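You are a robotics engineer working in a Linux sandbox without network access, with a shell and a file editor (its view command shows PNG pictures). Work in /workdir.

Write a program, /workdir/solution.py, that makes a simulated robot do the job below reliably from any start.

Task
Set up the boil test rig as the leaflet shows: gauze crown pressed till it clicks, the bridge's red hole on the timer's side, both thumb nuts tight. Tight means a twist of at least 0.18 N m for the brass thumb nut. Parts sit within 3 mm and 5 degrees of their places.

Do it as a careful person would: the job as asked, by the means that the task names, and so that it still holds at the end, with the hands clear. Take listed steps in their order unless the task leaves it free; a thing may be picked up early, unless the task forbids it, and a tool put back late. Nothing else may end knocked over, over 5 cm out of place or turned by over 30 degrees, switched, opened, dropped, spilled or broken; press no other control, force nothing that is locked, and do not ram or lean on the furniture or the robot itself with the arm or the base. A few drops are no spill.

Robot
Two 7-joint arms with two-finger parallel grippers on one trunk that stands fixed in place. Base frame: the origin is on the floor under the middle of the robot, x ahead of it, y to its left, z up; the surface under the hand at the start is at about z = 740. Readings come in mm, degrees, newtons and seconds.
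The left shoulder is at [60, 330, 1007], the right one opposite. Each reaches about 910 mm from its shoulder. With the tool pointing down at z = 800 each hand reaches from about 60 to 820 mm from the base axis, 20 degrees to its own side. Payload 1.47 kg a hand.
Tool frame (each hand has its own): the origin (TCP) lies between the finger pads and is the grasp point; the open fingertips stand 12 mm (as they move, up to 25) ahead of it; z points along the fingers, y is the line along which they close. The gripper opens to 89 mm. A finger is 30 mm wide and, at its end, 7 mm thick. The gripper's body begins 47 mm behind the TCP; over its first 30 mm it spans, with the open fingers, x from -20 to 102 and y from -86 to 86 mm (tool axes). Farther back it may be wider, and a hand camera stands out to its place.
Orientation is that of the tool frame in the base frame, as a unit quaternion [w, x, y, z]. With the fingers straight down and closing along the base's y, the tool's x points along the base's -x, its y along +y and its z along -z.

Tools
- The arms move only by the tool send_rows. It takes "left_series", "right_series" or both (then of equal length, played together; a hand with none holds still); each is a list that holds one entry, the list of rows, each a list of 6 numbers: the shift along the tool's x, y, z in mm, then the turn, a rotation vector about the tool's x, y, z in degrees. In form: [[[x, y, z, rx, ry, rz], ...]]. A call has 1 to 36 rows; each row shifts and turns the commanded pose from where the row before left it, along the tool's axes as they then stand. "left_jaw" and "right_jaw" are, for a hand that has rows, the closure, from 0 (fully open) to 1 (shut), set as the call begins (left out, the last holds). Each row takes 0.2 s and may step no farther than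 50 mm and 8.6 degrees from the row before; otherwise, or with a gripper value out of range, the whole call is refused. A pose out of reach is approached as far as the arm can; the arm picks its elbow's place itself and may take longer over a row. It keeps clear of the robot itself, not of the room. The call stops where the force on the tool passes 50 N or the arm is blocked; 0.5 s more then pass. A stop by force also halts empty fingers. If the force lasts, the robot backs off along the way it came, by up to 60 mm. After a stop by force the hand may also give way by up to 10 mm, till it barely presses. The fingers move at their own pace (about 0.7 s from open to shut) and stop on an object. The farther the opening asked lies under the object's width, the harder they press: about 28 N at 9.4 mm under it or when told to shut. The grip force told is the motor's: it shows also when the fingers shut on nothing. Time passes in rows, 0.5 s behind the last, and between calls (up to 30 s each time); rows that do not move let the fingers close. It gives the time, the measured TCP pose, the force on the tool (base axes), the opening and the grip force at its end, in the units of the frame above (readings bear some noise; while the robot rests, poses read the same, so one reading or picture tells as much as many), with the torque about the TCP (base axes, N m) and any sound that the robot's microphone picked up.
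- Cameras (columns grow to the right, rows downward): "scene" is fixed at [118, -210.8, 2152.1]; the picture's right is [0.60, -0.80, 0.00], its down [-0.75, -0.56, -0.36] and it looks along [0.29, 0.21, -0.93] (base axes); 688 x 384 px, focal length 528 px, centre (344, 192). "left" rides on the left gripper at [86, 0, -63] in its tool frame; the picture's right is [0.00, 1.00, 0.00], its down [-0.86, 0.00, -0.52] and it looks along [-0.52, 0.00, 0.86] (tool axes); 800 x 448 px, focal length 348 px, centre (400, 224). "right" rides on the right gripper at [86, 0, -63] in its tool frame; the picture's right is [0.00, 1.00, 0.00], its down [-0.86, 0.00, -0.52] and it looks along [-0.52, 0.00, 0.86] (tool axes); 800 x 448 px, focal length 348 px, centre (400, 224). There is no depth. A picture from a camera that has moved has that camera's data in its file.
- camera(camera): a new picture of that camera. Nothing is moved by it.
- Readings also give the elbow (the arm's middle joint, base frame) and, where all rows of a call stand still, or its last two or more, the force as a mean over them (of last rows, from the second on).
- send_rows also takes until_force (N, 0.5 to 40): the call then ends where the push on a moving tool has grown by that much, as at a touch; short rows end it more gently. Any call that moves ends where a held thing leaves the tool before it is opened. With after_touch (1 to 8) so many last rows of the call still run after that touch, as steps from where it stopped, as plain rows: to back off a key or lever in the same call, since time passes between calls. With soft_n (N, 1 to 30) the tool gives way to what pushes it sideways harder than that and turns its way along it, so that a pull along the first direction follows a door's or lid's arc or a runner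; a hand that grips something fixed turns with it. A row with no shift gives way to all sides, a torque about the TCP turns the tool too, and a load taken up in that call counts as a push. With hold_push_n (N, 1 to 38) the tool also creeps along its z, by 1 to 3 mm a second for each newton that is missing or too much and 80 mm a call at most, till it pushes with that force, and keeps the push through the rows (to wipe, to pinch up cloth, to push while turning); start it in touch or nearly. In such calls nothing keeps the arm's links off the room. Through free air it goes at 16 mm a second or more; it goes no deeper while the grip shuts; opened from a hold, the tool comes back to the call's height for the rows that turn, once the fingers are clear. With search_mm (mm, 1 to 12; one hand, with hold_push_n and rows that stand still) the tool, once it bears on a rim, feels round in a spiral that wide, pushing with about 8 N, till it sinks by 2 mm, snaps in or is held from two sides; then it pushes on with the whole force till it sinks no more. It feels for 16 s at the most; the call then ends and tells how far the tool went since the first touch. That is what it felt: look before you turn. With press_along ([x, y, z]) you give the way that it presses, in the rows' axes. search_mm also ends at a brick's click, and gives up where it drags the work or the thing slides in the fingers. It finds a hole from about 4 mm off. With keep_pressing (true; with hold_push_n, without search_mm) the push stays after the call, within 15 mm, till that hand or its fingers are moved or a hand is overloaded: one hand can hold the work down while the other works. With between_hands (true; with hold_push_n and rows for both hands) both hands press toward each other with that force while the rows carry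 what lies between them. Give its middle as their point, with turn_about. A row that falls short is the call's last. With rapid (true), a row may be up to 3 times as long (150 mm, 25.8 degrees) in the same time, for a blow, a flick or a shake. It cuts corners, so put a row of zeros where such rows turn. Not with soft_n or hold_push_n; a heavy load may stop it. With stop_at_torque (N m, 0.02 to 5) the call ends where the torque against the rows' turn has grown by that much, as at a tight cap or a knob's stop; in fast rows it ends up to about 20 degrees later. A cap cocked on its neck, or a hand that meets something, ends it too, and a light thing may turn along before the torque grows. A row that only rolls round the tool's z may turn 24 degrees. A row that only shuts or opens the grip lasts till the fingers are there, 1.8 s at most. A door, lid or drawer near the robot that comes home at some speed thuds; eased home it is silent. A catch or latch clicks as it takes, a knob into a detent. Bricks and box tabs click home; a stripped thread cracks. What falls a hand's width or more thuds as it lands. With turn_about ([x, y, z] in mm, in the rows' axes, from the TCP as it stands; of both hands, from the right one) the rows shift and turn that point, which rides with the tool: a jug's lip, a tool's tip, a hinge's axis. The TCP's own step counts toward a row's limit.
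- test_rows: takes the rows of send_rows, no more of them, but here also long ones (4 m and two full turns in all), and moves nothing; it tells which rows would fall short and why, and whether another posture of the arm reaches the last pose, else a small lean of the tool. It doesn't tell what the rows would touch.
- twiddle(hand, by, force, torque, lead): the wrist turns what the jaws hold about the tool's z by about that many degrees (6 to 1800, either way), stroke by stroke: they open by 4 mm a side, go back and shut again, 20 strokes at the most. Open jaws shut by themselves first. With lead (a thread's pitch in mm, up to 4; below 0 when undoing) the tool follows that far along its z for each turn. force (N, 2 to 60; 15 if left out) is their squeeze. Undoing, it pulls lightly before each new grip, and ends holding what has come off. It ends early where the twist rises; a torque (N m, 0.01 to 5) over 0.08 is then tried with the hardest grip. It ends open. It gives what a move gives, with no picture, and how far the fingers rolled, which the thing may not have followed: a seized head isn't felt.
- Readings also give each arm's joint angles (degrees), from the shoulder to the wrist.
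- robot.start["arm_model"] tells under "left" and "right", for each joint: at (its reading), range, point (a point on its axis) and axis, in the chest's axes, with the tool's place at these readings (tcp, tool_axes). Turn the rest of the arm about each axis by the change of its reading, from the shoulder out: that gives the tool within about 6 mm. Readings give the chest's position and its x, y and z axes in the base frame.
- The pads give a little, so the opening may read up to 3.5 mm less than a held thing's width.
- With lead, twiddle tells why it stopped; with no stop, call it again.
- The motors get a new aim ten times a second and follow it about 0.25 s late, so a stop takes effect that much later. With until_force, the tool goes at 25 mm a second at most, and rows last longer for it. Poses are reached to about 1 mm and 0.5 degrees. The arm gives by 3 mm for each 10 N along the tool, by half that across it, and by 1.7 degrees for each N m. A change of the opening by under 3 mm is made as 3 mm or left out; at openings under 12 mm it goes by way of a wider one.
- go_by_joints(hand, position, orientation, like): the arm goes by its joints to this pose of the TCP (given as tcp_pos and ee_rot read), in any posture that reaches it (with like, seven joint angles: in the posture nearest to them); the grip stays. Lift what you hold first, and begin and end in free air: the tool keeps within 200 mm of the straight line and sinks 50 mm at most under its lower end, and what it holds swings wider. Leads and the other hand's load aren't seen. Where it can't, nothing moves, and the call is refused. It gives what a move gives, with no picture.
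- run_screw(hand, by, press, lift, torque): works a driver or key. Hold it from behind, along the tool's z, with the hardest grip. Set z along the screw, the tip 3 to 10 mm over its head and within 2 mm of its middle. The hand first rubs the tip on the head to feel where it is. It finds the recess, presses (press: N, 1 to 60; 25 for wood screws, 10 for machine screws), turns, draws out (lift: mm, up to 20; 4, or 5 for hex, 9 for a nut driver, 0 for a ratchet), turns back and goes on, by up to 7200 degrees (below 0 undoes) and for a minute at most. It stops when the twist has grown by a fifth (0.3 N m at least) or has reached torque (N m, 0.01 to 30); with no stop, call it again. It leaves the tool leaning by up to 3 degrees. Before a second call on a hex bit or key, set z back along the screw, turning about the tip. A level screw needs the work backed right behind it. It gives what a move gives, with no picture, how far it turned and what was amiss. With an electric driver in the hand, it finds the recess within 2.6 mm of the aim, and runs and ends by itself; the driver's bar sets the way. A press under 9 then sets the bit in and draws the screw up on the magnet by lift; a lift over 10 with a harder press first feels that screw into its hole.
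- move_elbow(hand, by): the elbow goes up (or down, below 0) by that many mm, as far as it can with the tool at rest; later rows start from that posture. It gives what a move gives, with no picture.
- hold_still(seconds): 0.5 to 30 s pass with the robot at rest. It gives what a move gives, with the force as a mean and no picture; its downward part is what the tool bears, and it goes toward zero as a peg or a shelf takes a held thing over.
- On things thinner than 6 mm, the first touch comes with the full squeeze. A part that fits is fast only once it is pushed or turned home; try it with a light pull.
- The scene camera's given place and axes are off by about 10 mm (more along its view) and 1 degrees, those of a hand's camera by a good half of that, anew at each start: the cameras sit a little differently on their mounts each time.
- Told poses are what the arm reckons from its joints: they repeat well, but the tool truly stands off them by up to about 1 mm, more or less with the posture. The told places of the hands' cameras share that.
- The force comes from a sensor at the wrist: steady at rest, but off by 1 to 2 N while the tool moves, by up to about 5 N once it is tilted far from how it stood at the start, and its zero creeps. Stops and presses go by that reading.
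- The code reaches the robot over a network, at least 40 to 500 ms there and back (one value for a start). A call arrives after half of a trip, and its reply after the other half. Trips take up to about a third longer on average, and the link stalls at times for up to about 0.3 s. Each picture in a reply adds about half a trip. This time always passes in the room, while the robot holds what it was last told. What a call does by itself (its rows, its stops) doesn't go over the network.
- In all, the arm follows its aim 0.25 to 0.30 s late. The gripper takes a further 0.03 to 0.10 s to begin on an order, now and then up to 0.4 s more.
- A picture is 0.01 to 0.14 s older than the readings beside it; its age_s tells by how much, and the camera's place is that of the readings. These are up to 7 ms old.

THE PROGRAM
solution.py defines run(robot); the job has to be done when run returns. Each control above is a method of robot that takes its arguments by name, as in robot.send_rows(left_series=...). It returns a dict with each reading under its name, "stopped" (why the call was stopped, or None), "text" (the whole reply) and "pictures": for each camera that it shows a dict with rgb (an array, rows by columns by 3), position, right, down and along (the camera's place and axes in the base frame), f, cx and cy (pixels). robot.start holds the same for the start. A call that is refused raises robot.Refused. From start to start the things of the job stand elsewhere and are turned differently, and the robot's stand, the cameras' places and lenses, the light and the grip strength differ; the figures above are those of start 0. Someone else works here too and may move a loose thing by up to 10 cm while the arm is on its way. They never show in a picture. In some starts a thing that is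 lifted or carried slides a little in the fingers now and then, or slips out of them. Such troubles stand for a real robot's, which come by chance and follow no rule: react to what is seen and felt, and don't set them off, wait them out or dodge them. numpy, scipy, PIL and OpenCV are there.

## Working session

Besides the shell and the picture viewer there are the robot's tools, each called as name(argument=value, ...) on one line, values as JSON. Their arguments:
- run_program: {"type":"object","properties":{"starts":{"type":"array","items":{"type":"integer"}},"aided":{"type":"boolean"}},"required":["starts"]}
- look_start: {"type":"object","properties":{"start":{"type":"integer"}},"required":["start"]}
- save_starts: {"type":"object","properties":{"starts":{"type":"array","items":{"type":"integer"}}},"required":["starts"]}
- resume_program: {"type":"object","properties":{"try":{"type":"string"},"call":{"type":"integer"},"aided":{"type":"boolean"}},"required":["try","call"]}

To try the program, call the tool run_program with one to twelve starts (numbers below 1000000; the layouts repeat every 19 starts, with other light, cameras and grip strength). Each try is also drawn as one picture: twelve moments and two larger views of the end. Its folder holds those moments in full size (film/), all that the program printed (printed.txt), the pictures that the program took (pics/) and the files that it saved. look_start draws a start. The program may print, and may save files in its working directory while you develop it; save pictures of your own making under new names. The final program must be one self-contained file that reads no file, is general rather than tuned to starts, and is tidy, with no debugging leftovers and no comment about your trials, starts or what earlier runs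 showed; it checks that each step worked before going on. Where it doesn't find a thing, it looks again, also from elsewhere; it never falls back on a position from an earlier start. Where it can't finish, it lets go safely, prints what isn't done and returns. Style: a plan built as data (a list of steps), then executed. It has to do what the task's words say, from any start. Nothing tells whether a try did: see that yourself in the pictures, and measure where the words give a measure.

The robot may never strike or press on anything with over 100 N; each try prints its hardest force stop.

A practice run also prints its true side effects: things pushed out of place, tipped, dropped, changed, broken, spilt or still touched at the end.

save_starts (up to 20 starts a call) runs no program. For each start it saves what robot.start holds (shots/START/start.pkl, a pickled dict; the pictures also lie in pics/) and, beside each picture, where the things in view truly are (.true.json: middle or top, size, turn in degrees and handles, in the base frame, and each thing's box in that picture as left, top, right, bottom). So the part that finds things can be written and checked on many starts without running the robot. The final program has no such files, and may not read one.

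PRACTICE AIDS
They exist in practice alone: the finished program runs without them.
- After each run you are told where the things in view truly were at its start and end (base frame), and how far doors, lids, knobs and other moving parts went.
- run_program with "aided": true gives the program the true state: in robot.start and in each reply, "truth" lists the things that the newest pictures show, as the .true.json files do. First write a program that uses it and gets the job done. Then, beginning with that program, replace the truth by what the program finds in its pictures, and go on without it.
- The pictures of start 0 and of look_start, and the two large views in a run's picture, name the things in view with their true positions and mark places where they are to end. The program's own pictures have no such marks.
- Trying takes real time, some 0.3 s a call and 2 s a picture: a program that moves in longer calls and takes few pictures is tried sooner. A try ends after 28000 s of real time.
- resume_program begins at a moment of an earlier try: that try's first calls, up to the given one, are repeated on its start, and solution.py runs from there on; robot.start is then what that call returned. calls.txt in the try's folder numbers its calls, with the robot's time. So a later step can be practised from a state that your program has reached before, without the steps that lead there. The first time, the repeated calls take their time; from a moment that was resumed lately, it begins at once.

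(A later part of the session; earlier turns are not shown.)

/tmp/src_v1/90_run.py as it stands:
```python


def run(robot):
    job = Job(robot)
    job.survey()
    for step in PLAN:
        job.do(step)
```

```bash
cd /workdir; cat src/60_job.py src/90_run.py
```

```text
# ---------------------------------------------------------------- the job

@dataclass(frozen=True)
class Step:
    text: str
    part: str
    seat: tuple          # x, y, z and yaw of the part in the rig's frame
    host: str            # the thing by which the seat is found
    entry: float         # how far above its seat the part first meets something
    drop: float = 0.0    # how far above its seat it may be let go
    finish: str = ""     # what makes it fast

    @property
    def pose(self):
        return pose(spin(Z, self.seat[3]), self.seat[:3])


PLAN = [
    Step("heat pad in the inner ring", "pad", (0, 0, 0, 0), "plate", 3.4),
    Step("burner cup on the pad", "cup", (0, 0, 8, 0), "pad", 4),
    Step("wick in the cup", "wick", (0, 0, 11.3, 0), "cup", 13, drop=2.2),
    Step("gauze crown clicked onto the cup", "crown", (0, 0, 19.5, 0), "cup", 11, drop=2, finish="press"),
    Step("mesh stand round the burner", "stand", (0, 0, 0, 0), "plate", 36),
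    Step("pot on the stand", "pot", (0, 0, 57.2, 0), "stand", 6),
    Step("lid on the pot", "lid", (0, 0, 109.6, 0), "pot", 6),
    Step("far windscreen in the groove", "screen", (0, 0, 0, 0), "plate", 6.2),
    Step("near windscreen in the groove", "screen", (0, 0, 0, 180), "plate", 6.2),
    Step("left post in its socket", "post", (0, SOCKET_Y, 0, 0), "plate", 28, drop=2),
    Step("right post in its socket", "post", (0, -SOCKET_Y, 0, 0), "plate", 28, drop=2),
    Step("bridge on the posts, red hole on the timer's side", "bridge", (0, 0, 140, 0), "plate", 18, drop=1),
    Step("left thumb nut tight", "nut", (0, SOCKET_Y, 150, 0), "bridge", 8, drop=7, finish="tighten"),
    Step("right thumb nut tight", "nut", (0, -SOCKET_Y, 150, 0), "bridge", 8, drop=7, finish="tighten"),
    Step("blue thermometer in the blue hole", "blue", (0, 0, 74, 0), "bridge", 78, drop=6),
    Step("red thermometer in the red hole", "red", (0, RED_Y, 52, 0), "bridge", 100, drop=6),
    Step("timer in its frame", "timer", (*FRAME_AT, 0, 0), "plate", 5, drop=1),
]
TOLERANCE = (2.7, 3.8)     # mm and degrees; the task allows a little more
TRIES, HOVER = 8, 22.0
TOUCH, PUSH = 3.0, 9.0     # forces in N: for feeling, and for a part that binds on its way in
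EASY, DETOUR = 9.0, 3.0    # the cost above which laying a part down on the way is weighed, and what that adds
SOFT = ("wick",)           # things that change their shape in the grip
NUT_TWIST, NUT_LEAD, STROKE = .26, 1.25, 150    # N m, mm a turn, degrees
# Sideways offsets for a part that does not go in; more of them along the camera's view, where it measures worse.
NUDGES = ((0, 0), (0, 0), (1.7, 0), (-1.7, 0), (0, 1.4), (0, -1.4), (3.6, 0), (-3.6, 0))
# How a thing may slide between the fingers, in the tool frame.
SLIDES = np.array([shift((x, 0, z)) @ swing(spin(Y, turn), 18 * Z)
                   for x, z, turn in product(range(-12, 13, 2), range(-6, 17, 2), range(-30, 31, 3))])


@dataclass
class Move:
    """One carry: a hand takes a thing at one tool pose and lets it go at another."""
    cost: float
    arm: Arm
    thing: Thing
    width: float
    take: np.ndarray
    leave: np.ndarray
    seats: bool


def rise_of(thing):
    """How far a thing has to go straight up before it is free."""
    if thing.name in THERMOMETERS and thing.pose[2, 2] > .9:
        return 60.0 if thing.pose[2, 3] < 30 else 165 - thing.pose[2, 3]
    return 45.0 if thing.name in ("post", "stand") else 30.0


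def nearest_alike(name, seat, T):
    """Of the poses in which a thing fills a seat, the one nearest to T."""
    if RESTS[name][1]:
        return min(seat @ turns_of(name), key=lambda U: apart(U, T)[1])
    return pose(turn_onto(T[:3, 2], seat[:3, 2]) @ T[:3, :3], seat[:3, 3])


def sits(thing, step, above=0.0):
    """Whether a thing is in its seat, or up to so far above it."""
    seat = nearest_alike(thing.name, step.pose, thing.pose)
    off = thing.middle - middles_of(thing.shape, seat)
    off[2] -= np.clip(off[2], 0, above)
    return np.linalg.norm(off) < TOLERANCE[0] and apart(seat, thing.pose)[1] < TOLERANCE[1]


def wound_back(arm, tool, step):
    """A tool pose turned about a stud so that the arm has the most room for a stroke from there."""
    tools = swing(spin(Z, np.arange(0, 360, 15)), step.seat[:3]) @ tool
    strains = np.minimum(arm.strain(tools), 10)
    costs = arm.strain(shift(30 * Z) @ tools) + sum(np.roll(strains, k) for k in range(STROKE // 15 + 1))
    return tools[costs.argmin()]


class Job(Bench):
    def options(self, thing, T, rise):
        """For each hand, the costs and tool poses of the grips on a thing at T."""
        obstacles = self.obstacles(thing)
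        return [handling(arm, thing.name, T, GRIPS[thing.name], obstacles, rise) for arm in self.arms]

    def link(self, thing, here, there, seats):
        """The best carry between two sets of options."""
        grips = GRIPS[thing.name]
        costs = np.array([a[0] + b[0] for a, b in zip(here, there)]) + grips.costs + (grips.snags if seats else 0)
        hand, k = np.unravel_index(costs.argmin(), costs.shape)
        return Move(costs[hand, k], self.arms[hand], thing, grips.widths[k], here[hand][1][k], there[hand][1][k], seats)

    def ends(self, thing, step):
        return (self.options(thing, thing.pose, rise_of(thing)),
                self.options(thing, shift(step.drop * Z) @ step.pose, step.entry + HOVER))

    def stages(self, thing):
        """Poses in which a thing can be laid down: on the freest spot of each third of the board, turned every way."""
        shape, spots, poses = thing.shape, np.c_[spots_in(*BOARD, 20), np.zeros(16 * 38)], []
        others = cKDTree(self.obstacles(thing)[:, :2])
        tilts = (90,) if thing.name in THERMOMETERS else (0, 90) if thing.pose[2, 2] < -.5 else (0,)
        for tilt in tilts:
            for R in spin(Z, np.arange(0, 360 if tilt else RESTS[thing.name][1] or 1, 45)) @ spin(Y, tilt):
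                laid = settle(shape, pose(R, spots - R @ shape.middle))
                hull = shape.hull @ R.T + laid[:, None, :3, 3]
                room = np.minimum(others.query(hull[..., :2])[0], 20 + 2 * np.minimum(
                    hull[..., :2] - BOARD[0], BOARD[1] - hull[..., :2]).min(-1)).min(1)
                merit = np.where((room > 25) & (ground(hull) == BOARD_Z).all(1), np.minimum(room, 70), -np.inf)
                merit -= np.linalg.norm(spots - thing.middle, axis=1) / 40
                for third in (spots[:, 1] < -130, np.abs(spots[:, 1]) < 130, spots[:, 1] > 130):
                    k = np.flatnonzero(third)[merit[third].argmax()]
                    poses += [laid[k]] * bool(np.isfinite(merit[k]))
        return poses

    def plan(self, thing, step):
        """The next carry: into the seat, or to a free spot from which a better grip gets it there."""
        here, there = self.ends(thing, step)
        best = self.link(thing, here, there, True)
        for T in self.stages(thing) if best.cost > EASY else ():
            between = self.options(thing, T, 30)
            first, rest = self.link(thing, here, between, False), self.link(thing, between, there, True).cost
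            first.cost += DETOUR + (min(rest, 50) if T[2, 2] > thing.pose[2, 2] + .5 else rest)
            best = min(best, first, key=lambda move: move.cost)
        if not np.isfinite(best.cost):
            raise Trouble(f"no hand can get at the {thing.name}")
        return best

    def take(self, move):
        """Grips a thing and lifts it clear."""
        arm, thing, scene = move.arm, move.thing, self.scene(move.thing)
        wide, planned = opening(move.take, move.width, self.obstacles(thing)), inverse(move.take) @ thing.pose
        before = move.take @ shift(-APPROACH * Z)
        self.travel(arm, before, wide)
        views = [arm.view()]
        seen = fit(thing.shape, thing.pose, views, scene, (4, 3, 2, 1.5), (1, 1, .1, .03, .03, .03))
        if support(thing.shape, seen, views, scene)[0] < .25 or apart(seen, thing.pose)[0] > 3.5:
            raise Trouble(f"the {thing.name} does not show where it was")
        take = seen @ inverse(planned)
        arm.send(line(arm.tool, take @ shift(-APPROACH * .8 * Z), 5) + line(take @ shift(-APPROACH * .8 * Z), take, 5), until_force=5)
        if apart(arm.tool, take)[0] < 3:
            arm.grip(move.width - 10)
        if not arm.gripping or not -(10 if thing.name in SOFT else 7) < arm.width - move.width < 4:
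            arm.grip(wide)
            arm.move(before)
            raise Trouble(f"the fingers did not get round the {thing.name}")
        found = inverse(arm.tool) @ seen
        arm.load, arm.hold = thing, shift((found - planned)[:3, 3] * (1, 0, 1)) @ planned
        self.inspect(arm, fresh=True)
        if arm.move(shift(rise_of(thing) * Z) @ arm.tool, 5, until_force=12):
            arm.move(take, 5, until_force=TOUCH)
            self.release(arm, move.width)
            raise Trouble(f"the {thing.name} did not come up")
        self.inspect(arm)

    def inspect(self, arm, fresh=False):
        """Measures how the load sits in the hand, just after it is gripped or when it may have slid."""
        view, shape = arm.view(), arm.load.shape
        views, scene = [view.within(arm.tool)], [(s, inverse(arm.tool) @ T) for s, T in self.scene(arm.load)]
        search, slid = Search(arm.load.name, views), SLIDES @ arm.hold

        def refit(T, slack):
            return fit(shape, T, views, scene, (4, 3, 2, 1.5), slack, pivot=18 * Z)

        if not arm.gripping:
            raise Trouble(f"the {arm.load.name} slipped out of the fingers")
        if arm.load.name in SOFT:
            return view
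        holds = [refit(arm.hold, (.7, .2, .2, .4, .5, .7)) if fresh else arm.hold]
        holds += [refit(T, (2, .2, 2, .4, 3, .7)) for T in (arm.hold, *search.leaders(slid, search.rate(slid, 1), 4, 4))]
        holds.insert(2, fit(shape, arm.hold, views, scene, (8, 5, 3, 2, 1.5), (2, .5, 2, 2, 3, 3), pivot=18 * Z))
        shares = np.array([support(shape, T, views, scene)[0] for T in holds])
        arm.hold = holds[np.argmax(shares + np.pad((.1, .05, .01), (0, len(holds) - 3)))]
        if shares.max() < .15:
            raise Trouble(f"the {arm.load.name} is not in the hand as it should be")
        return view

    def aim(self, arm, seat):
        """The tool pose that puts the load in a seat."""
        tool = nearest_alike(arm.load.name, seat, arm.tool @ arm.hold) @ inverse(arm.hold)
        boxes = approaching(arm.width + min(SPREADS)) + [[2.5], [-2.5]]
        free = np.min(clearance(tool[None], boxes, self.obstacles(arm.load), 8.0)) > 0
        if not free or apart(tool, arm.tool)[1] > 35 or not np.isfinite(arm.strain(tool[None])[0]):
            raise Trouble(f"the {arm.load.name} has slid too far in the fingers")
        return tool

    def seat_of(self, step, view, arm):
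        """A step's seat, from where its host shows in a view."""
        host = next(thing for thing in self.things if thing.name == step.host)
        scene = self.scene(host, arm.load) + ([(arm.load.shape, arm.tool @ arm.hold)] if arm.load else [])
        seen = fit(host.shape, host.pose, [view], scene, (3, 2, 1.5), (.3, .3, .01, .003, .003, .05))
        x, y, z = step.seat[:3]
        return pose(step.pose[:3, :3], (*(seen[:2, 3] + seen[:2, :2] @ (x, y)), z))

    def lower(self, arm, tool, entry):
        """Lowers the load straight onto a tool pose till it touches; tells how far above that it stopped."""
        top = shift((entry + 4) * Z) @ tool
        arm.send(line(arm.tool, top, 5) + line(top, shift(-3.5 * Z) @ tool, 3), until_force=TOUCH)
        if not arm.gripping:
            raise Trouble(f"the {arm.load.name} slipped out of the fingers")
        return arm.tool[2, 3] - tool[2, 3]

    def release(self, arm, width):
        thing = arm.load
        thing.pose, arm.load = arm.tool @ arm.hold, None
        arm.grip(opening(arm.tool, width, self.obstacles(thing)))
        arm.move(arm.tool @ shift(-APPROACH * Z), 10)

    def lay(self, arm, tool, width):
        """Lays the load down on a free spot."""
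        self.travel(arm, shift(35 * Z) @ tool)
        self.lower(arm, shift(-6 * Z) @ tool, 30)
        self.release(arm, width)

    def bring(self, arm, step, hover):
        """Carries the load to just over its seat. Where the way down is narrow, it is measured again before."""
        tools = shift(np.multiply.outer(np.arange(0, 160, 10), Z)) @ hover
        rooms = np.minimum(self.room(arm, tools), ROOMY - 2)
        top = tools[np.argmax(np.where(np.isfinite(arm.strain(tools)), rooms, 0))]
        self.travel(arm, top)
        if top[2, 3] > hover[2, 3]:
            self.inspect(arm)
            tool = self.aim(arm, step.pose)
            top, hover = (shift(height * Z) @ tool for height in (top[2, 3] - tool[2, 3], step.entry + HOVER))
            if arm.send(line(arm.tool, top, 5) + line(top, hover, 5), until_force=TOUCH + 1):
                raise Trouble(f"the {step.part} met something on its way down")

    def insert(self, move, step):
        """Feels the load into its seat; if it stops high, lifts it, measures again and tries a little aside."""
        arm, hover, home = move.arm, shift((step.entry + HOVER) * Z), step.drop + 2.2
        screws = step.finish == "tighten"
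        self.bring(arm, step, hover @ (wound_back(arm, move.leave, step) if screws else move.leave))
        weight = arm.weigh() if screws else 0
        for along, across in NUDGES:
            seat = self.seat_of(step, self.inspect(arm), arm)
            side = unit(arm.tool[:3, 1] * (1, 1, 0))
            tool = shift(along * np.cross(side, Z) + across * side) @ self.aim(arm, seat)
            height = self.lower(arm, tool, step.entry)
            if home < height < step.entry - 8:
                arm.move(shift(-3.5 * Z) @ tool, 3, until_force=PUSH)
                height = arm.tool[2, 3] - tool[2, 3]
            if height < home and (not screws or self.catch(arm, weight)):
                return
            arm.move(hover @ tool, 10)
        raise Trouble(f"the {step.part} does not go into its seat")

    def catch(self, arm, weight):
        """Turns a nut onto its stud under a light push. The thread holds if the post then hangs on the nut."""
        tools = swing(spin(Z, -np.linspace(0, STROKE, 21)), (arm.tool @ arm.hold)[:3, 3]) @ arm.tool
        count = np.cumprod(np.isfinite(arm.strain(shift(6 * Z) @ tools[1:]))).sum()
        arm.send(list(tools[:count + 1]), hold_push_n=TOUCH, press_along=(-arm.tool[2, :3]).tolist())
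        down = arm.tool
        holds = arm.move(shift(6 * Z) @ down, 2, until_force=4) or arm.weigh() > weight + .45
        arm.move(shift(-3 * Z) @ down, 2, until_force=PUSH)
        return bool(holds)

    def over(self, thing, step, width):
        """Brings an empty hand over a part in its seat; gives the arm and the tool pose for gripping it."""
        there = self.options(thing, step.pose, 25)
        move = self.link(thing, there, there, True)
        if not np.isfinite(move.cost):
            raise Trouble(f"no hand can get at the {thing.name}")
        self.travel(move.arm, move.take @ shift(-25 * Z), width)
        return move.arm, move.take

    def press(self, thing, step):
        """Presses on the crown's rim with both fingertips, harder and harder, till it clicks."""
        width = 36
        arm, tool = self.over(thing, step, width)
        R = turn_onto(tool[:3, 2], -Z) @ tool[:3, :3]
        top = pose(R, (*thing.pose[:2, 3], step.seat[2] + 16 + finger_reach(width)))
        arm.move(shift(12 * Z) @ top)
        arm.move(shift(-2 * Z) @ top, 2, until_force=TOUCH)
        for force in (14, 20, 27, 36):
            if not thing.clicked:
                arm.send([arm.tool] * 8, hold_push_n=force)
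                thing.clicked = "heard: snap" in arm.reply["text"] or "heard: click" in arm.reply["text"]
        arm.move(shift(APPROACH * Z) @ top, 10)
        if not thing.clicked:
            raise Trouble("the crown did not click")

    def tighten(self, thing, step):
        """Runs a nut down, a few strokes at a time so that the hand stays over it; then presses its post home again."""
        width, tight = 46, False
        arm, tool = self.over(thing, step, width)
        thing.pose = self.seat_of(step, arm.view(), arm)
        tool = thing.pose @ inverse(step.pose) @ tool
        for _ in range(14):
            if tight or arm.move(tool, 5, until_force=PUSH):
                break
            arm.reply = arm.robot.twiddle(hand=arm.hand, by=240, torque=NUT_TWIST, lead=NUT_LEAD)
            tight = "torque" in (arm.reply["stopped"] or "")
            if arm.width < width - 6:
                arm.grip(width)
        arm.move(tool @ shift(-25 * Z), 10)
        if not tight:
            raise Trouble("the nut does not get tight")
        arm.grip(14)
        arm.move(tool @ shift(-5 * Z), 2, until_force=PUSH)
        arm.move(tool @ shift(-APPROACH * Z), 10)

    def check(self, arm, thing, step):
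        """Looks from two sides whether a part shows in its seat, and in no other pose better."""
        search = Search(thing.name, self.look_round(arm, thing, 2), self.scene(thing))
        seat = nearest_alike(thing.name, step.pose, thing.pose)
        poses = fit(thing.shape, seat, search.views, search.scene, (4, 3, 2, 1.5), (.6, .6)), search.near(thing.pose, False)[0]
        shares = [support(thing.shape, T, search.views, search.scene)[0] for T in poses]
        thing.pose = poses[int(shares[1] > shares[0] + (.015 if RESTS[thing.name][1] else .09))]
        if max(shares) < .36 or not sits(thing, step):
            raise Trouble(f"the {thing.name} does not show in its seat")

    def recover(self):
        """Empties the hands after a trouble: what is still held is laid down, what fell is looked for below."""
        for arm in self.arms:
            thing = arm.load
            if thing and arm.gripping:
                grip, obstacles = Grips(inverse(arm.hold)[None], np.array([arm.width]), 0, 0), self.obstacles(thing)
                ways = [handling(arm, thing.name, T, grip, obstacles, 30) for T in self.stages(thing)]
                cost, tool = min(((costs[0], tools[0]) for costs, tools in ways), key=lambda way: way[0], default=(np.inf, None))
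                if not np.isfinite(cost):
                    tool = self.anywhere(arm)
                self.lay(arm, tool, arm.width)
            elif thing:
                thing.pose, arm.load = settle(thing.shape, arm.tool @ arm.hold), None

    def anywhere(self, arm):
        """The tool pose that lays the load down as it is held, on the nearest free spot."""
        held, thing = arm.tool @ arm.hold, arm.load
        spots = np.c_[spots_in(*BOARD, 30), np.zeros(11 * 25)]
        laid = settle(thing.shape, shift(spots - middles_of(thing.shape, held)) @ held)
        tools = laid @ inverse(arm.hold)
        free = cKDTree(self.obstacles(thing)[:, :2]).query(spots[:, :2])[0]
        return tools[np.argmax(np.minimum(free, 120) - 10 * arm.strain(tools) - 200 * (ground(spots) != BOARD_Z))]

    def attempt(self, thing, step):
        """One try at a step. Tells whether it is done; the part may have been shifted to a better place instead."""
        arm = self.arm_for(thing)
        if not thing.clicked:
            if not self.locate(thing):
                raise Trouble(f"the {thing.name} is not to be found")
            if not sits(thing, step, step.drop * bool(step.finish)):
                move = self.plan(thing, step)
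                arm = move.arm
                self.take(move)
                if not move.seats:
                    self.lay(arm, move.leave, move.width)
                    return False
                self.insert(move, step)
                self.release(arm, move.width)
            if step.finish:
                getattr(self, step.finish)(thing, step)
        self.check(arm, thing, step)
        thing.loose = False
        return True

    def persist(self, text, attempt):
        """Repeats an attempt till it tells that it is done; after many troubles, everything is looked at anew."""
        troubles = 0
        for _ in range(TRIES):
            try:
                self.recover()
                if troubles == 3 and self.things:
                    troubles = 0
                    self.review()
                if attempt():
                    return
            except (Trouble, self.arms[0].robot.Refused) as trouble:
                troubles += 1
                print(f"{text}: {trouble}")
        raise Trouble("it failed too often")

    def do(self, step):
        alike = [thing for thing in self.things if thing.name == step.part and thing.loose]
        thing = min(alike, key=lambda thing: len(alike) > 1 and self.link(thing, *self.ends(thing, step), True).cost)
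        self.persist(step.text, lambda: self.attempt(thing, step))


def run(robot):
    job, todo = Job(robot), list(PLAN)
    try:
        job.unfold()
        job.persist("finding the parts", job.survey)
        while todo:
            job.do(todo[0])
            print("Done:", todo.pop(0).text)
    except (Trouble, robot.Refused) as trouble:
        print(f"Gave up: {trouble}. Not done:", "; ".join(step.text for step in todo))
    try:
        job.recover()
        for arm in job.arms:
            job.park(arm)
    except (Trouble, robot.Refused) as trouble:
        print(f"The hands could not be cleared: {trouble}")
```

```bash
cd /workdir; cat src/10_geometry.py src/20_shapes.py src/25_models.py
```

```text
"""Sets up the boil test rig, part by part, in the order of the leaflet.

The hand cameras find each part by fitting a model of its edges to the pictures. Each step of PLAN
picks a grip that suits both where the part lies and where it goes, measures the part in the hand,
feels it into its seat and checks the result. Lengths are in mm, angles in degrees, poses are 4x4.
"""
from copy import copy
from dataclasses import dataclass
from functools import cached_property
from itertools import product

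import cv2
import numpy as np
from scipy.optimize import least_squares
from scipy.spatial import cKDTree
from scipy.spatial.transform import Rotation

X, Y, Z = np.eye(3)


# ---------------------------------------------------------------- geometry

def unit(v):
    return v / np.maximum(np.linalg.norm(v, axis=-1, keepdims=True), 1e-9)


def spin(axis, degrees):
    """Rotation about an axis, by one angle or by each of many."""
    k = np.cross(np.eye(3), unit(np.asarray(axis, float)))
    a = np.radians(np.asarray(degrees, float))[..., None, None]
    return np.eye(3) + np.sin(a) * k + (1 - np.cos(a)) * (k @ k)


def turn_by(vector):
    return Rotation.from_rotvec(vector, degrees=True).as_matrix()


def turn_of(R):
    return Rotation.from_matrix(R).as_rotvec(degrees=True)


def turn_onto(a, b):
    """The smallest rotation that takes direction a onto direction b."""
    axis = np.cross(a, b)
    return spin(axis if np.linalg.norm(axis) > 1e-6 else np.cross(a, [.6, .8, 0]), angle(a, b))


def angle(a, b):
    return np.degrees(np.arccos(np.clip(np.sum(unit(a) * unit(b), -1), -1, 1)))


def pose(R=np.eye(3), p=(0, 0, 0)):
    R, p = np.asarray(R, float), np.asarray(p, float)
    T = np.zeros(np.broadcast_shapes(R.shape[:-2], p.shape[:-1]) + (4, 4))
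    T[..., :3, :3], T[..., :3, 3], T[..., 3, 3] = R, p, 1
    return T


def shift(p):
    return pose(p=p)


def swing(R, point):
    """The motion that turns by R about a point."""
    return pose(R, point - R @ point)


def inverse(T):
    return np.linalg.inv(T)


def carry(T, points):
    return np.asarray(points) @ T[:3, :3].T + T[:3, 3]


def blend(A, B, share):
    """The pose that lies a share of the way from A to B."""
    turn = turn_of(B[:3, :3] @ A[:3, :3].T)
    return pose(turn_by(turn * share) @ A[:3, :3], A[:3, 3] + share * (B[:3, 3] - A[:3, 3]))


def apart(A, B):
    """Distance and angle between two poses."""
    return np.linalg.norm(A[:3, 3] - B[:3, 3]), np.linalg.norm(turn_of(A[:3, :3].T @ B[:3, :3]))


def spaced(a, b, gap):
    """Points from a to b, about a gap apart, that leave out the ends."""
    a, b = np.asarray(a, float), np.asarray(b, float)
    n = max(1, round(np.linalg.norm(b - a) / gap))
    return a + np.multiply.outer((np.arange(n) + .5) / n, b - a)


def scattered(rows, count):
    """Up to so many of the rows, whose points lie far apart; the first ones lie farthest."""
    picks, gap = [], np.linalg.norm(rows[:, :3] - rows[:, :3].sum(0) / max(len(rows), 1), axis=1) + 1e3
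    for _ in range(min(count, len(rows))):
        picks.append(gap.argmax())
        gap = np.minimum(gap, np.linalg.norm(rows[:, :3] - rows[picks[-1], :3], axis=1))
    return rows[picks]


def thinned(points, gap):
    """One of the points from each cell of a grid."""
    return points[np.unique((points // gap) @ (1e6, 1e3, 1), return_index=True)[1]]


def sphere(count):
    """Directions spread evenly all round."""
    z, a = spaced(-1, 1, 2 / count), np.arange(count) * np.pi * (3 - 5 ** .5)
    return np.c_[np.sqrt(1 - z * z) * np.cos(a), np.sqrt(1 - z * z) * np.sin(a), z]


BEARINGS = sphere(120)


def through_boxes(start, ray, boxes):
    """Whether each stretch from start to start + ray passes through one of the boxes."""
    ray = np.where(np.abs(ray) < 1e-9, 1e-9, ray)
    t = (boxes[:, :, None] - start) / ray
    return (np.maximum(t.min(1).max(-1), 0) < np.minimum(t.max(1).min(-1), 1)).any(0)


def outside_boxes(points, boxes):
    """Distance of each point from each box."""
    gaps = (np.maximum(np.maximum(boxes[:, :1, k] - p, p - boxes[:, 1:, k]), 0) for k, p in enumerate(points.T.copy()))
    return np.sqrt(sum(gap * gap for gap in gaps))


# ---------------------------------------------------------------- shapes

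class Shape:
    """A rigid thing: edges to match, faces that hide them, and skin points with their colours."""

    def __init__(self, gap=2.0, span=180.0, backdrop=False):
        self.gap, self.span = gap, span
        self.backdrop = backdrop          # other things may lie on it or in front of it
        self.front = np.zeros(3)          # the side from which it is best seen, if there is one
        self.edges = np.zeros((0, 7))     # point, direction, thickness of a wire (below 0: a fine detail)
        self.walls = np.zeros((0, 4))     # radius, height, slope and thickness of round outlines
        self.cones = np.zeros((0, 4))     # faces round z, from (r, z) to (r, z)
        self.boxes = np.zeros((0, 2, 3))
        self.skin = np.zeros((0, 3))
        self.paint = np.zeros(0, "U8")

    @cached_property
    def middle(self):
        return self.skin.mean(0)

    @cached_property
    def radius(self):
        return np.linalg.norm(self.skin - self.middle, axis=1).max()

    @cached_property
    def hull(self):
        return scattered(self.skin, 64)

    @cached_property
    def looks(self):
        """For each of the BEARINGS, a few samples to look for: point, direction and paint (-1 for an edge)."""
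        table, paints = [], np.array([list(PAINTS).index(p) if p else -1 for p in self.paint])
        spots = np.c_[self.skin, 0 * self.skin, paints][paints >= 0]
        spots = spots[::len(spots) // 200 + 1]
        for eye in self.middle + 330 * BEARINGS:
            edges = self.outline(eye)
            edges = edges[edges[:, 6] >= 0]
            edges[:, 6] = -1
            edges, shown = (rows[~self.hides(rows[:, :3], eye)] for rows in (edges, spots))
            rows = np.resize(scattered(edges, 48), (48, 7))
            if len(shown) > len(spots) / 10:
                rows[3::4] = np.resize(scattered(shown, 12), (12, 7))
            table.append(rows)
        return np.array(table, np.float32)

    def edge(self, points, directions, thick=0.0):
        directions = np.broadcast_to(unit(np.asarray(directions, float)), points.shape)
        self.edges = np.vstack([self.edges, np.c_[points, directions, np.full(len(points), thick)]])
        return self.cover(points, "") if thick > 0 else self

    def cover(self, points, colour):
        self.skin = np.vstack([self.skin, points])
        self.paint = np.r_[self.paint, np.full(len(points), colour)]
        return self

    def line(self, *corners, thick=0.0):
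        for a, b in zip(corners, corners[1:]):
            self.edge(spaced(a, b, self.gap), np.subtract(b, a), thick)
        return self

    def frame(self, x0, y0, x1, y1, z):
        return self.line((x0, y0, z), (x1, y0, z), (x1, y1, z), (x0, y1, z), (x0, y0, z))

    def cage(self, lo, hi):
        for x in (lo[0], hi[0]):
            for y in (lo[1], hi[1]):
                self.line((x, y, lo[2]), (x, y, hi[2]))
        return self.frame(*lo[:2], *hi[:2], lo[2]).frame(*lo[:2], *hi[:2], hi[2])

    def spokes(self, r, gap):
        a = spaced(-self.span, self.span, min(np.degrees(gap / max(r, .1)), 30))
        return np.c_[np.cos(np.radians(a)), np.sin(np.radians(a)), 0 * a]

    def ring(self, r, z, at=(0, 0), thick=0.0):
        out = self.spokes(r, self.gap)
        return self.edge(r * out + (*at, z), np.cross(Z, out), thick)

    def spot(self, r0, r1, z, colour, at=(0, 0)):
        for r in spaced(r0, r1, 3):
            self.cover(r * self.spokes(r, 3) + (*at, z), colour)
        return self

    def lathe(self, *profile, colour=""):
        """Faces round z. The profile runs up the outside; a third number 0 marks a faint corner."""
        for (r0, z0, *_), (r1, z1, *_) in zip(profile, profile[1:]):
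            self.cones = np.vstack([self.cones, (r0, z0, r1, z1 + .01 * (z0 == z1))])
            for r, z in np.vstack([spaced((r0, z0), (r1, z1), 3), (r0, z0), (r1, z1)]):
                self.cover(r * self.spokes(r, 3) + z * Z, colour if (r, z) not in ((r0, z0), (r1, z1)) else "")
            if z1 - z0 > 3:
                self.walls = np.vstack([self.walls] + [
                    (r, z, (r1 - r0) / (z1 - z0), 0) for r, z in spaced((r0, z0), (r1, z1), self.gap)])
        for r, z, *faint in profile:
            if r and not faint:
                self.ring(r, z)
        return self

    def block(self, lo, hi, colour="", edges=True):
        box = np.array([lo, hi], float)
        self.boxes = np.vstack([self.boxes, box[None]])
        axes = [np.linspace(a, b, int((b - a) / (1.5 * self.gap)) + 2) for a, b in box.T]
        grid = np.stack(np.meshgrid(*axes), -1).reshape(-1, 3)
        faces = (grid[:, None] == box).sum((1, 2))
        self.cover(grid[faces == 1], colour).cover(grid[faces > 1], "")
        return self.cage(lo, hi) if edges else self

    def well(self, at, inner, wall, z0, z1):
        """Four walls round a rectangular opening."""
        at, inner = np.array(at, float), np.array(inner, float) / 2
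        a, b, c, d = at - inner - wall, at - inner, at + inner, at + inner + wall
        for lo, hi in ((a, (b[0], d[1])), ((c[0], a[1]), d), (a, (d[0], b[1])), ((a[0], c[1]), d)):
            self.block((*lo, z0), (*hi, z1), edges=False)
        return self.cage((*b, z0), (*c, z1)).cage((*a, z0), (*d, z1))

    def outline(self, eye):
        """The edges together with the outlines of the round faces, as seen from a point."""
        r, z, slope, thick = self.walls.T
        cos = (r + slope * (eye[2] - z)) / max(np.hypot(*eye[:2]), 1e-6)
        rows = [self.edges]
        for side in (1, -1):
            a = np.arctan2(eye[1], eye[0]) + side * np.arccos(np.clip(cos, -1, 1))
            out = np.c_[np.cos(a), np.sin(a), 0 * a]
            real = (np.abs(cos) < .95) & (out[:, 0] >= np.cos(np.radians(self.span)))
            rows.append(np.c_[r[:, None] * out + np.outer(z, Z), unit(slope[:, None] * out + Z), thick][real])
        return np.vstack(rows)

    def hides(self, points, eye):
        """Which points the shape hides from an eye; all in the shape's own frame."""
        ray = eye - points
        start = points + 1.5 * unit(ray)
        hidden = through_boxes(start, ray, self.boxes + [[.05], [-.05]])
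        r0, z0, r1, z1 = self.cones.T[:, :, None]
        slope = (r1 - r0) / (z1 - z0)
        r, dr = r0 + slope * (start[:, 2] - z0) - .05, slope * ray[:, 2]
        a = (ray[:, :2] ** 2).sum(1) - dr ** 2 + 1e-9
        b = (start[:, :2] * ray[:, :2]).sum(1) - r * dr
        square = b * b - a * ((start[:, :2] ** 2).sum(1) - r ** 2)
        for sign in (1, -1):
            t = (sign * np.sqrt(np.abs(square)) - b) / a
            z = start[:, 2] + t * ray[:, 2]
            within = start[:, 0] + t * ray[:, 0] >= np.abs(r + t * dr) * np.cos(np.radians(self.span)) - .01
            hidden |= ((square > 0) & (t > 0) & (t < 1) & ((z - z0) * (z - z1) < 0) & within).any(0)
        return hidden


SOCKET_Y, RED_Y, FRAME_AT = 95.0, -47.0, (-53.0, -90.0)
BOARD_Z, BENCH_Z, BOARD = -10.0, -22.0, np.array([(-230.0, -380.0), (90.0, 380.0)])

# Colours against the board's wood, as logarithms of red / green, blue / green and brightness: middle, spread.
PAINTS = {
    "blue": ((-.55, .9, -.6), (.3, .3, 1.2)), "red": ((.8, .25, -.5), (.3, .2, 1.2)),
    "brown": ((.28, -.05, -.8), (.11, .22, .7)), "brass": ((.09, -.5, -.3), (.14, .25, 1.2)),
    "yellow": ((.02, -.9, -.2), (.18, .4, 1.2)), "cream": ((-.11, .16, .25), (.05, .07, .5)),
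    "steel": ((-.18, .32, .3), (.06, .09, .7)), "black": ((-.1, .2, -1.3), (.15, .2, .45)),
}


def plate_shape():
    """The base plate. Its frame is the rig's: z = 0 on its face, the timer's side towards -y."""
    s = Shape(gap=3, backdrop=True).frame(-74.6, -119.6, 74.6, 119.6, 0)
    s.block((-74.6, -119.6, -10), (74.6, 119.6, 0), "steel", edges=False)
    for r0, r1, h in ((30, 33.45, 3.35), (55.05, 57.05, 6.15), (62.25, 64.65, 6.15)):
        s.lathe((r1, 0), (r1, h), (r0, h), (r0, 0))
    for y in (SOCKET_Y, -SOCKET_Y):
        s.block((-11.1, y - 11.1, 0), (11.1, y + 11.1, 25.7), edges=False).frame(-7.2, y - 7.2, 7.2, y + 7.2, 25.8)
        s.cage((-11.1, y - 11.1, 0), (11.1, y + 11.1, 28))
    return s.well(FRAME_AT, (31.7, 45.7), 2.65, 0, 4.85)


def board_shape():
    """What is fixed to the board: the strips round the plate, the thermometers' rack and the posts' holders."""
    s = Shape(gap=3, backdrop=True).well((0, 0), (152, 242), 8, BOARD_Z, -2)
    s.block((-30, -355, BOARD_Z), (75, -325, 40))
    for y in (-255, -325):
        s.well((-85, y), (17, 17), 5.7, BOARD_Z, 10)
    rim = Shape().frame(*BOARD.ravel(), BOARD_Z).edges[:, :3]
    return s.cover(rim, "").cover(rim + (BENCH_Z - BOARD_Z) * Z, "")


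def leaflet_shape():
    """The card that leans behind the board; upright, with the printed side towards -x."""
    return Shape(gap=6).block((0, -210, 0), (2, 210, 297), "steel")


def stand_shape():
    s = Shape(gap=4.14)
    for z in np.linspace(.4, 62.5, 6):
        s.ring(35.55, z, thick=1.1)
    for foot in 35.55 * spin(Z, np.arange(10, 360, 20)) @ X:
        s.line(foot, foot + 62.5 * Z, thick=1.1)
    for x in (-16, 16):
        s.edge(spaced((x, -32, 56.2), (x, 32, 56.2), 1.5), Y, thick=2)
    return s


def pot_shape():
    s = Shape().lathe((0, 0), (33.5, 0), (31.4, 51, 0), (31.6, 58.4), (28.8, 58.4), (28.8, 51, 0), (31, 3, 0))
    s.lathe((31, 3, 0), (0, 3), colour="steel")
    s.front = X
    return s.line((32, 0, 47.6), (46.5, 0, 43.2), (47.8, 0, 29.4), (33, 0, 18.1), thick=3.9)


def screen_shape():
    s = Shape(gap=3, span=86.1).lathe((59.6, 0), (59.6, 84, 0)).ring(59.6, 84, thick=1.2)
    for out in spin(Z, [-s.span, s.span]) @ X:
        s.line(59.6 * out, 59.6 * out + 84 * Z, thick=1.0)
    for R in spin(Z, spaced(-s.span, s.span, 14.3)):
        hole = R @ spin(X, np.arange(0, 360, 45))
        s.edge(R @ (59.6, 0, 16) + hole @ (3.2 * Y), hole @ Z, thick=-1)
    return s


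def post_shape():
    return Shape().block((-6.8, -6.8, 0), (6.8, 6.8, 140), "black").lathe((4, 140, 0), (4, 157), (0, 157))


def bridge_shape():
    s = Shape().block((-14.9, -110, 0), (14.9, 110, 9.8))
    for y in (SOCKET_Y, -SOCKET_Y):
        s.ring(4.75, 9.8, (0, y))
    for y, colour in ((0, "blue"), (RED_Y, "red")):
        s.ring(11.7, 9.8, (0, y)).ring(2.4, 9.8, (0, y)).spot(4, 10, 9.8, colour, (0, y))
    return s


def thermometer_shape(length, colour):
    s = Shape().lathe((0, length - 11), (17, length - 11), (17, length - 1.2), (15.8, length, 0), colour=colour)
    s.lathe((15.8, length, 0), (14.1, length + .15), (0, length + .15), colour="steel")
    s.lathe((0, length - 16), (5.5, length - 16), (5.5, length - 11, 0))
    return s.line((0, 0, 3), (0, 0, length - 16), thick=3.4).lathe((0, 0), (1.7, 4, 0))


def timer_shape():
    s = Shape().block((-14.5, -21.5, .7), (14.5, 21.5, 17.5), "yellow").frame(-2.6, -17, 11.5, 17, 18)
    return s.ring(3.3, 18, (-9, 9.65)).ring(3.3, 18, (-9, -9.65))


SHAPES = {
    "plate": plate_shape(),
    "board": board_shape(),
    "leaflet": leaflet_shape(),
    "pad": Shape().lathe((0, 0), (28.4, 0), (28.9, 12), (25.5, 12), (25.5, 8.2), (0, 8.2), colour="cream"),
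    "cup": Shape().lathe((0, .3), (24.2, .3), (24.2, 16.3), (22.8, 16.3), (22.8, 1.5), (0, 1.5), colour="blue")
                  .ring(25.2, 10.5, thick=2),
    "wick": Shape().lathe((0, 0), (20, 0, 0), (21.5, 1.5), (21.5, 20.5), (20, 22, 0), (0, 22), colour="black"),
    "crown": Shape().lathe((26.3, .4), (26.3, 16, 0)).lathe((26.3, 16), (15, 16), colour="brown")
                    .lathe((15, 16, 0), (0, 16)),
    "stand": stand_shape(),
    "pot": pot_shape(),
    "lid": Shape().lathe((0, 0), (28, 0), (28, 6, 0), (31.7, 6, 0), (31.7, 8), (7.8, 8, 0), colour="steel")
                  .lathe((7.8, 8), (8.5, 24.2), (5.5, 24.2), (4, 0, 0)),
    "screen": screen_shape(),
    "post": post_shape(),
    "bridge": bridge_shape(),
    "nut": Shape().lathe((4.5, 0, 0), (8, 0), (8, 5.9, 0), (15, 5.9), (14.6, 15), (4.5, 15), (4.5, 0, 0), colour="brass"),
    "blue": thermometer_shape(94, "blue"),
    "red": thermometer_shape(116, "red"),
    "timer": timer_shape(),
}


# How each thing can rest, as tilts about its y, and the turn about its z after which it looks the same (0: any).
RESTS = {
    "plate": ((0,), 360), "leaflet": ((30,), 360), "pad": ((0, 180), 0), "cup": ((0, 180, 90), 0),
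    "wick": ((0, 90), 0), "crown": ((0, 180), 0), "stand": ((0, 180, 90), 180), "pot": ((0, 180, 90), 360),
    "lid": ((0, 147), 0), "screen": ((0, 90, -90, 45), 360), "post": ((0, 90), 90), "bridge": ((0, 180), 360),
    "nut": ((0, 180, 90), 0), "blue": ((0, 90, 80, 180), 0), "red": ((0, 90, 82, 180), 0), "timer": ((0, 180, 90), 360),
}


def twins(yaws=(0,), height=0.0):
    """Turns about z and, for a thing of that height, the same turns upside down."""
    turns = pose(spin(Z, yaws))
    return np.vstack([turns, turns @ swing(spin(X, 180), height / 2 * Z)]) if height else turns


# Turns after which a thing looks nearly the same.
TWINS = {
    "pad": twins(height=12), "cup": twins(height=16.6), "wick": twins(height=22), "crown": twins(height=16.4),
    "stand": twins(range(0, 180, 5), 62.9), "pot": twins(range(0, 360, 6)), "screen": twins(height=84),
    "post": twins(range(0, 90, 6)), "bridge": twins((0, 180), 9.8), "timer": twins((0, 180), 18.2),
}


def ground(points):
    """Height of the bench, the board or the plate under points."""
    xy = points[..., :2]
    height = np.where(((xy > BOARD[0]) & (xy < BOARD[1])).all(-1), BOARD_Z, BENCH_Z)
    return np.where((np.abs(xy) < (75, 120)).all(-1), 0, height)


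def finger_reach(width):
    """How far the fingertips stand ahead of the TCP; they swing on links."""
    return np.sqrt(55 ** 2 - (width / 2 - 9) ** 2) - 30


def gripper_boxes(width):
    """The hand as boxes in the tool frame; the first two are the pads."""
    h, t = width / 2, finger_reach(width)
    finger = np.array([((-15.5, h, t - 39), (15.5, h + 7, t)), ((-8, h + 6, t - 40), (8, h + 13, t - 9)),
                       ((-15, h + 1, t - 52), (15, h + 20, t - 37)), ((-15, max(h - 12, 5), -52), (15, h + 29, t - 46)),
                       ((-8, 0, -90), (8, h + 40, t - 57)), ((-8, 0, -90), (8, min(h + 53, 86), t - 64))])
    other = np.sort(finger * (1, -1, 1), axis=1)
    body = [((-26, -52, -90), (31, 52, -46)), ((-39, -52, -160), (39, 52, -90)), ((-61, -20, -121), (-25, 20, -79)),
            ((68, -17, -98), (108, 17, -57)), ((30, -7, -128), (80, 7, -80)), ((-48, -48, -290), (48, 48, -150))]
    return np.vstack([np.stack([finger, other], 1).reshape(-1, 2, 3), body])
```

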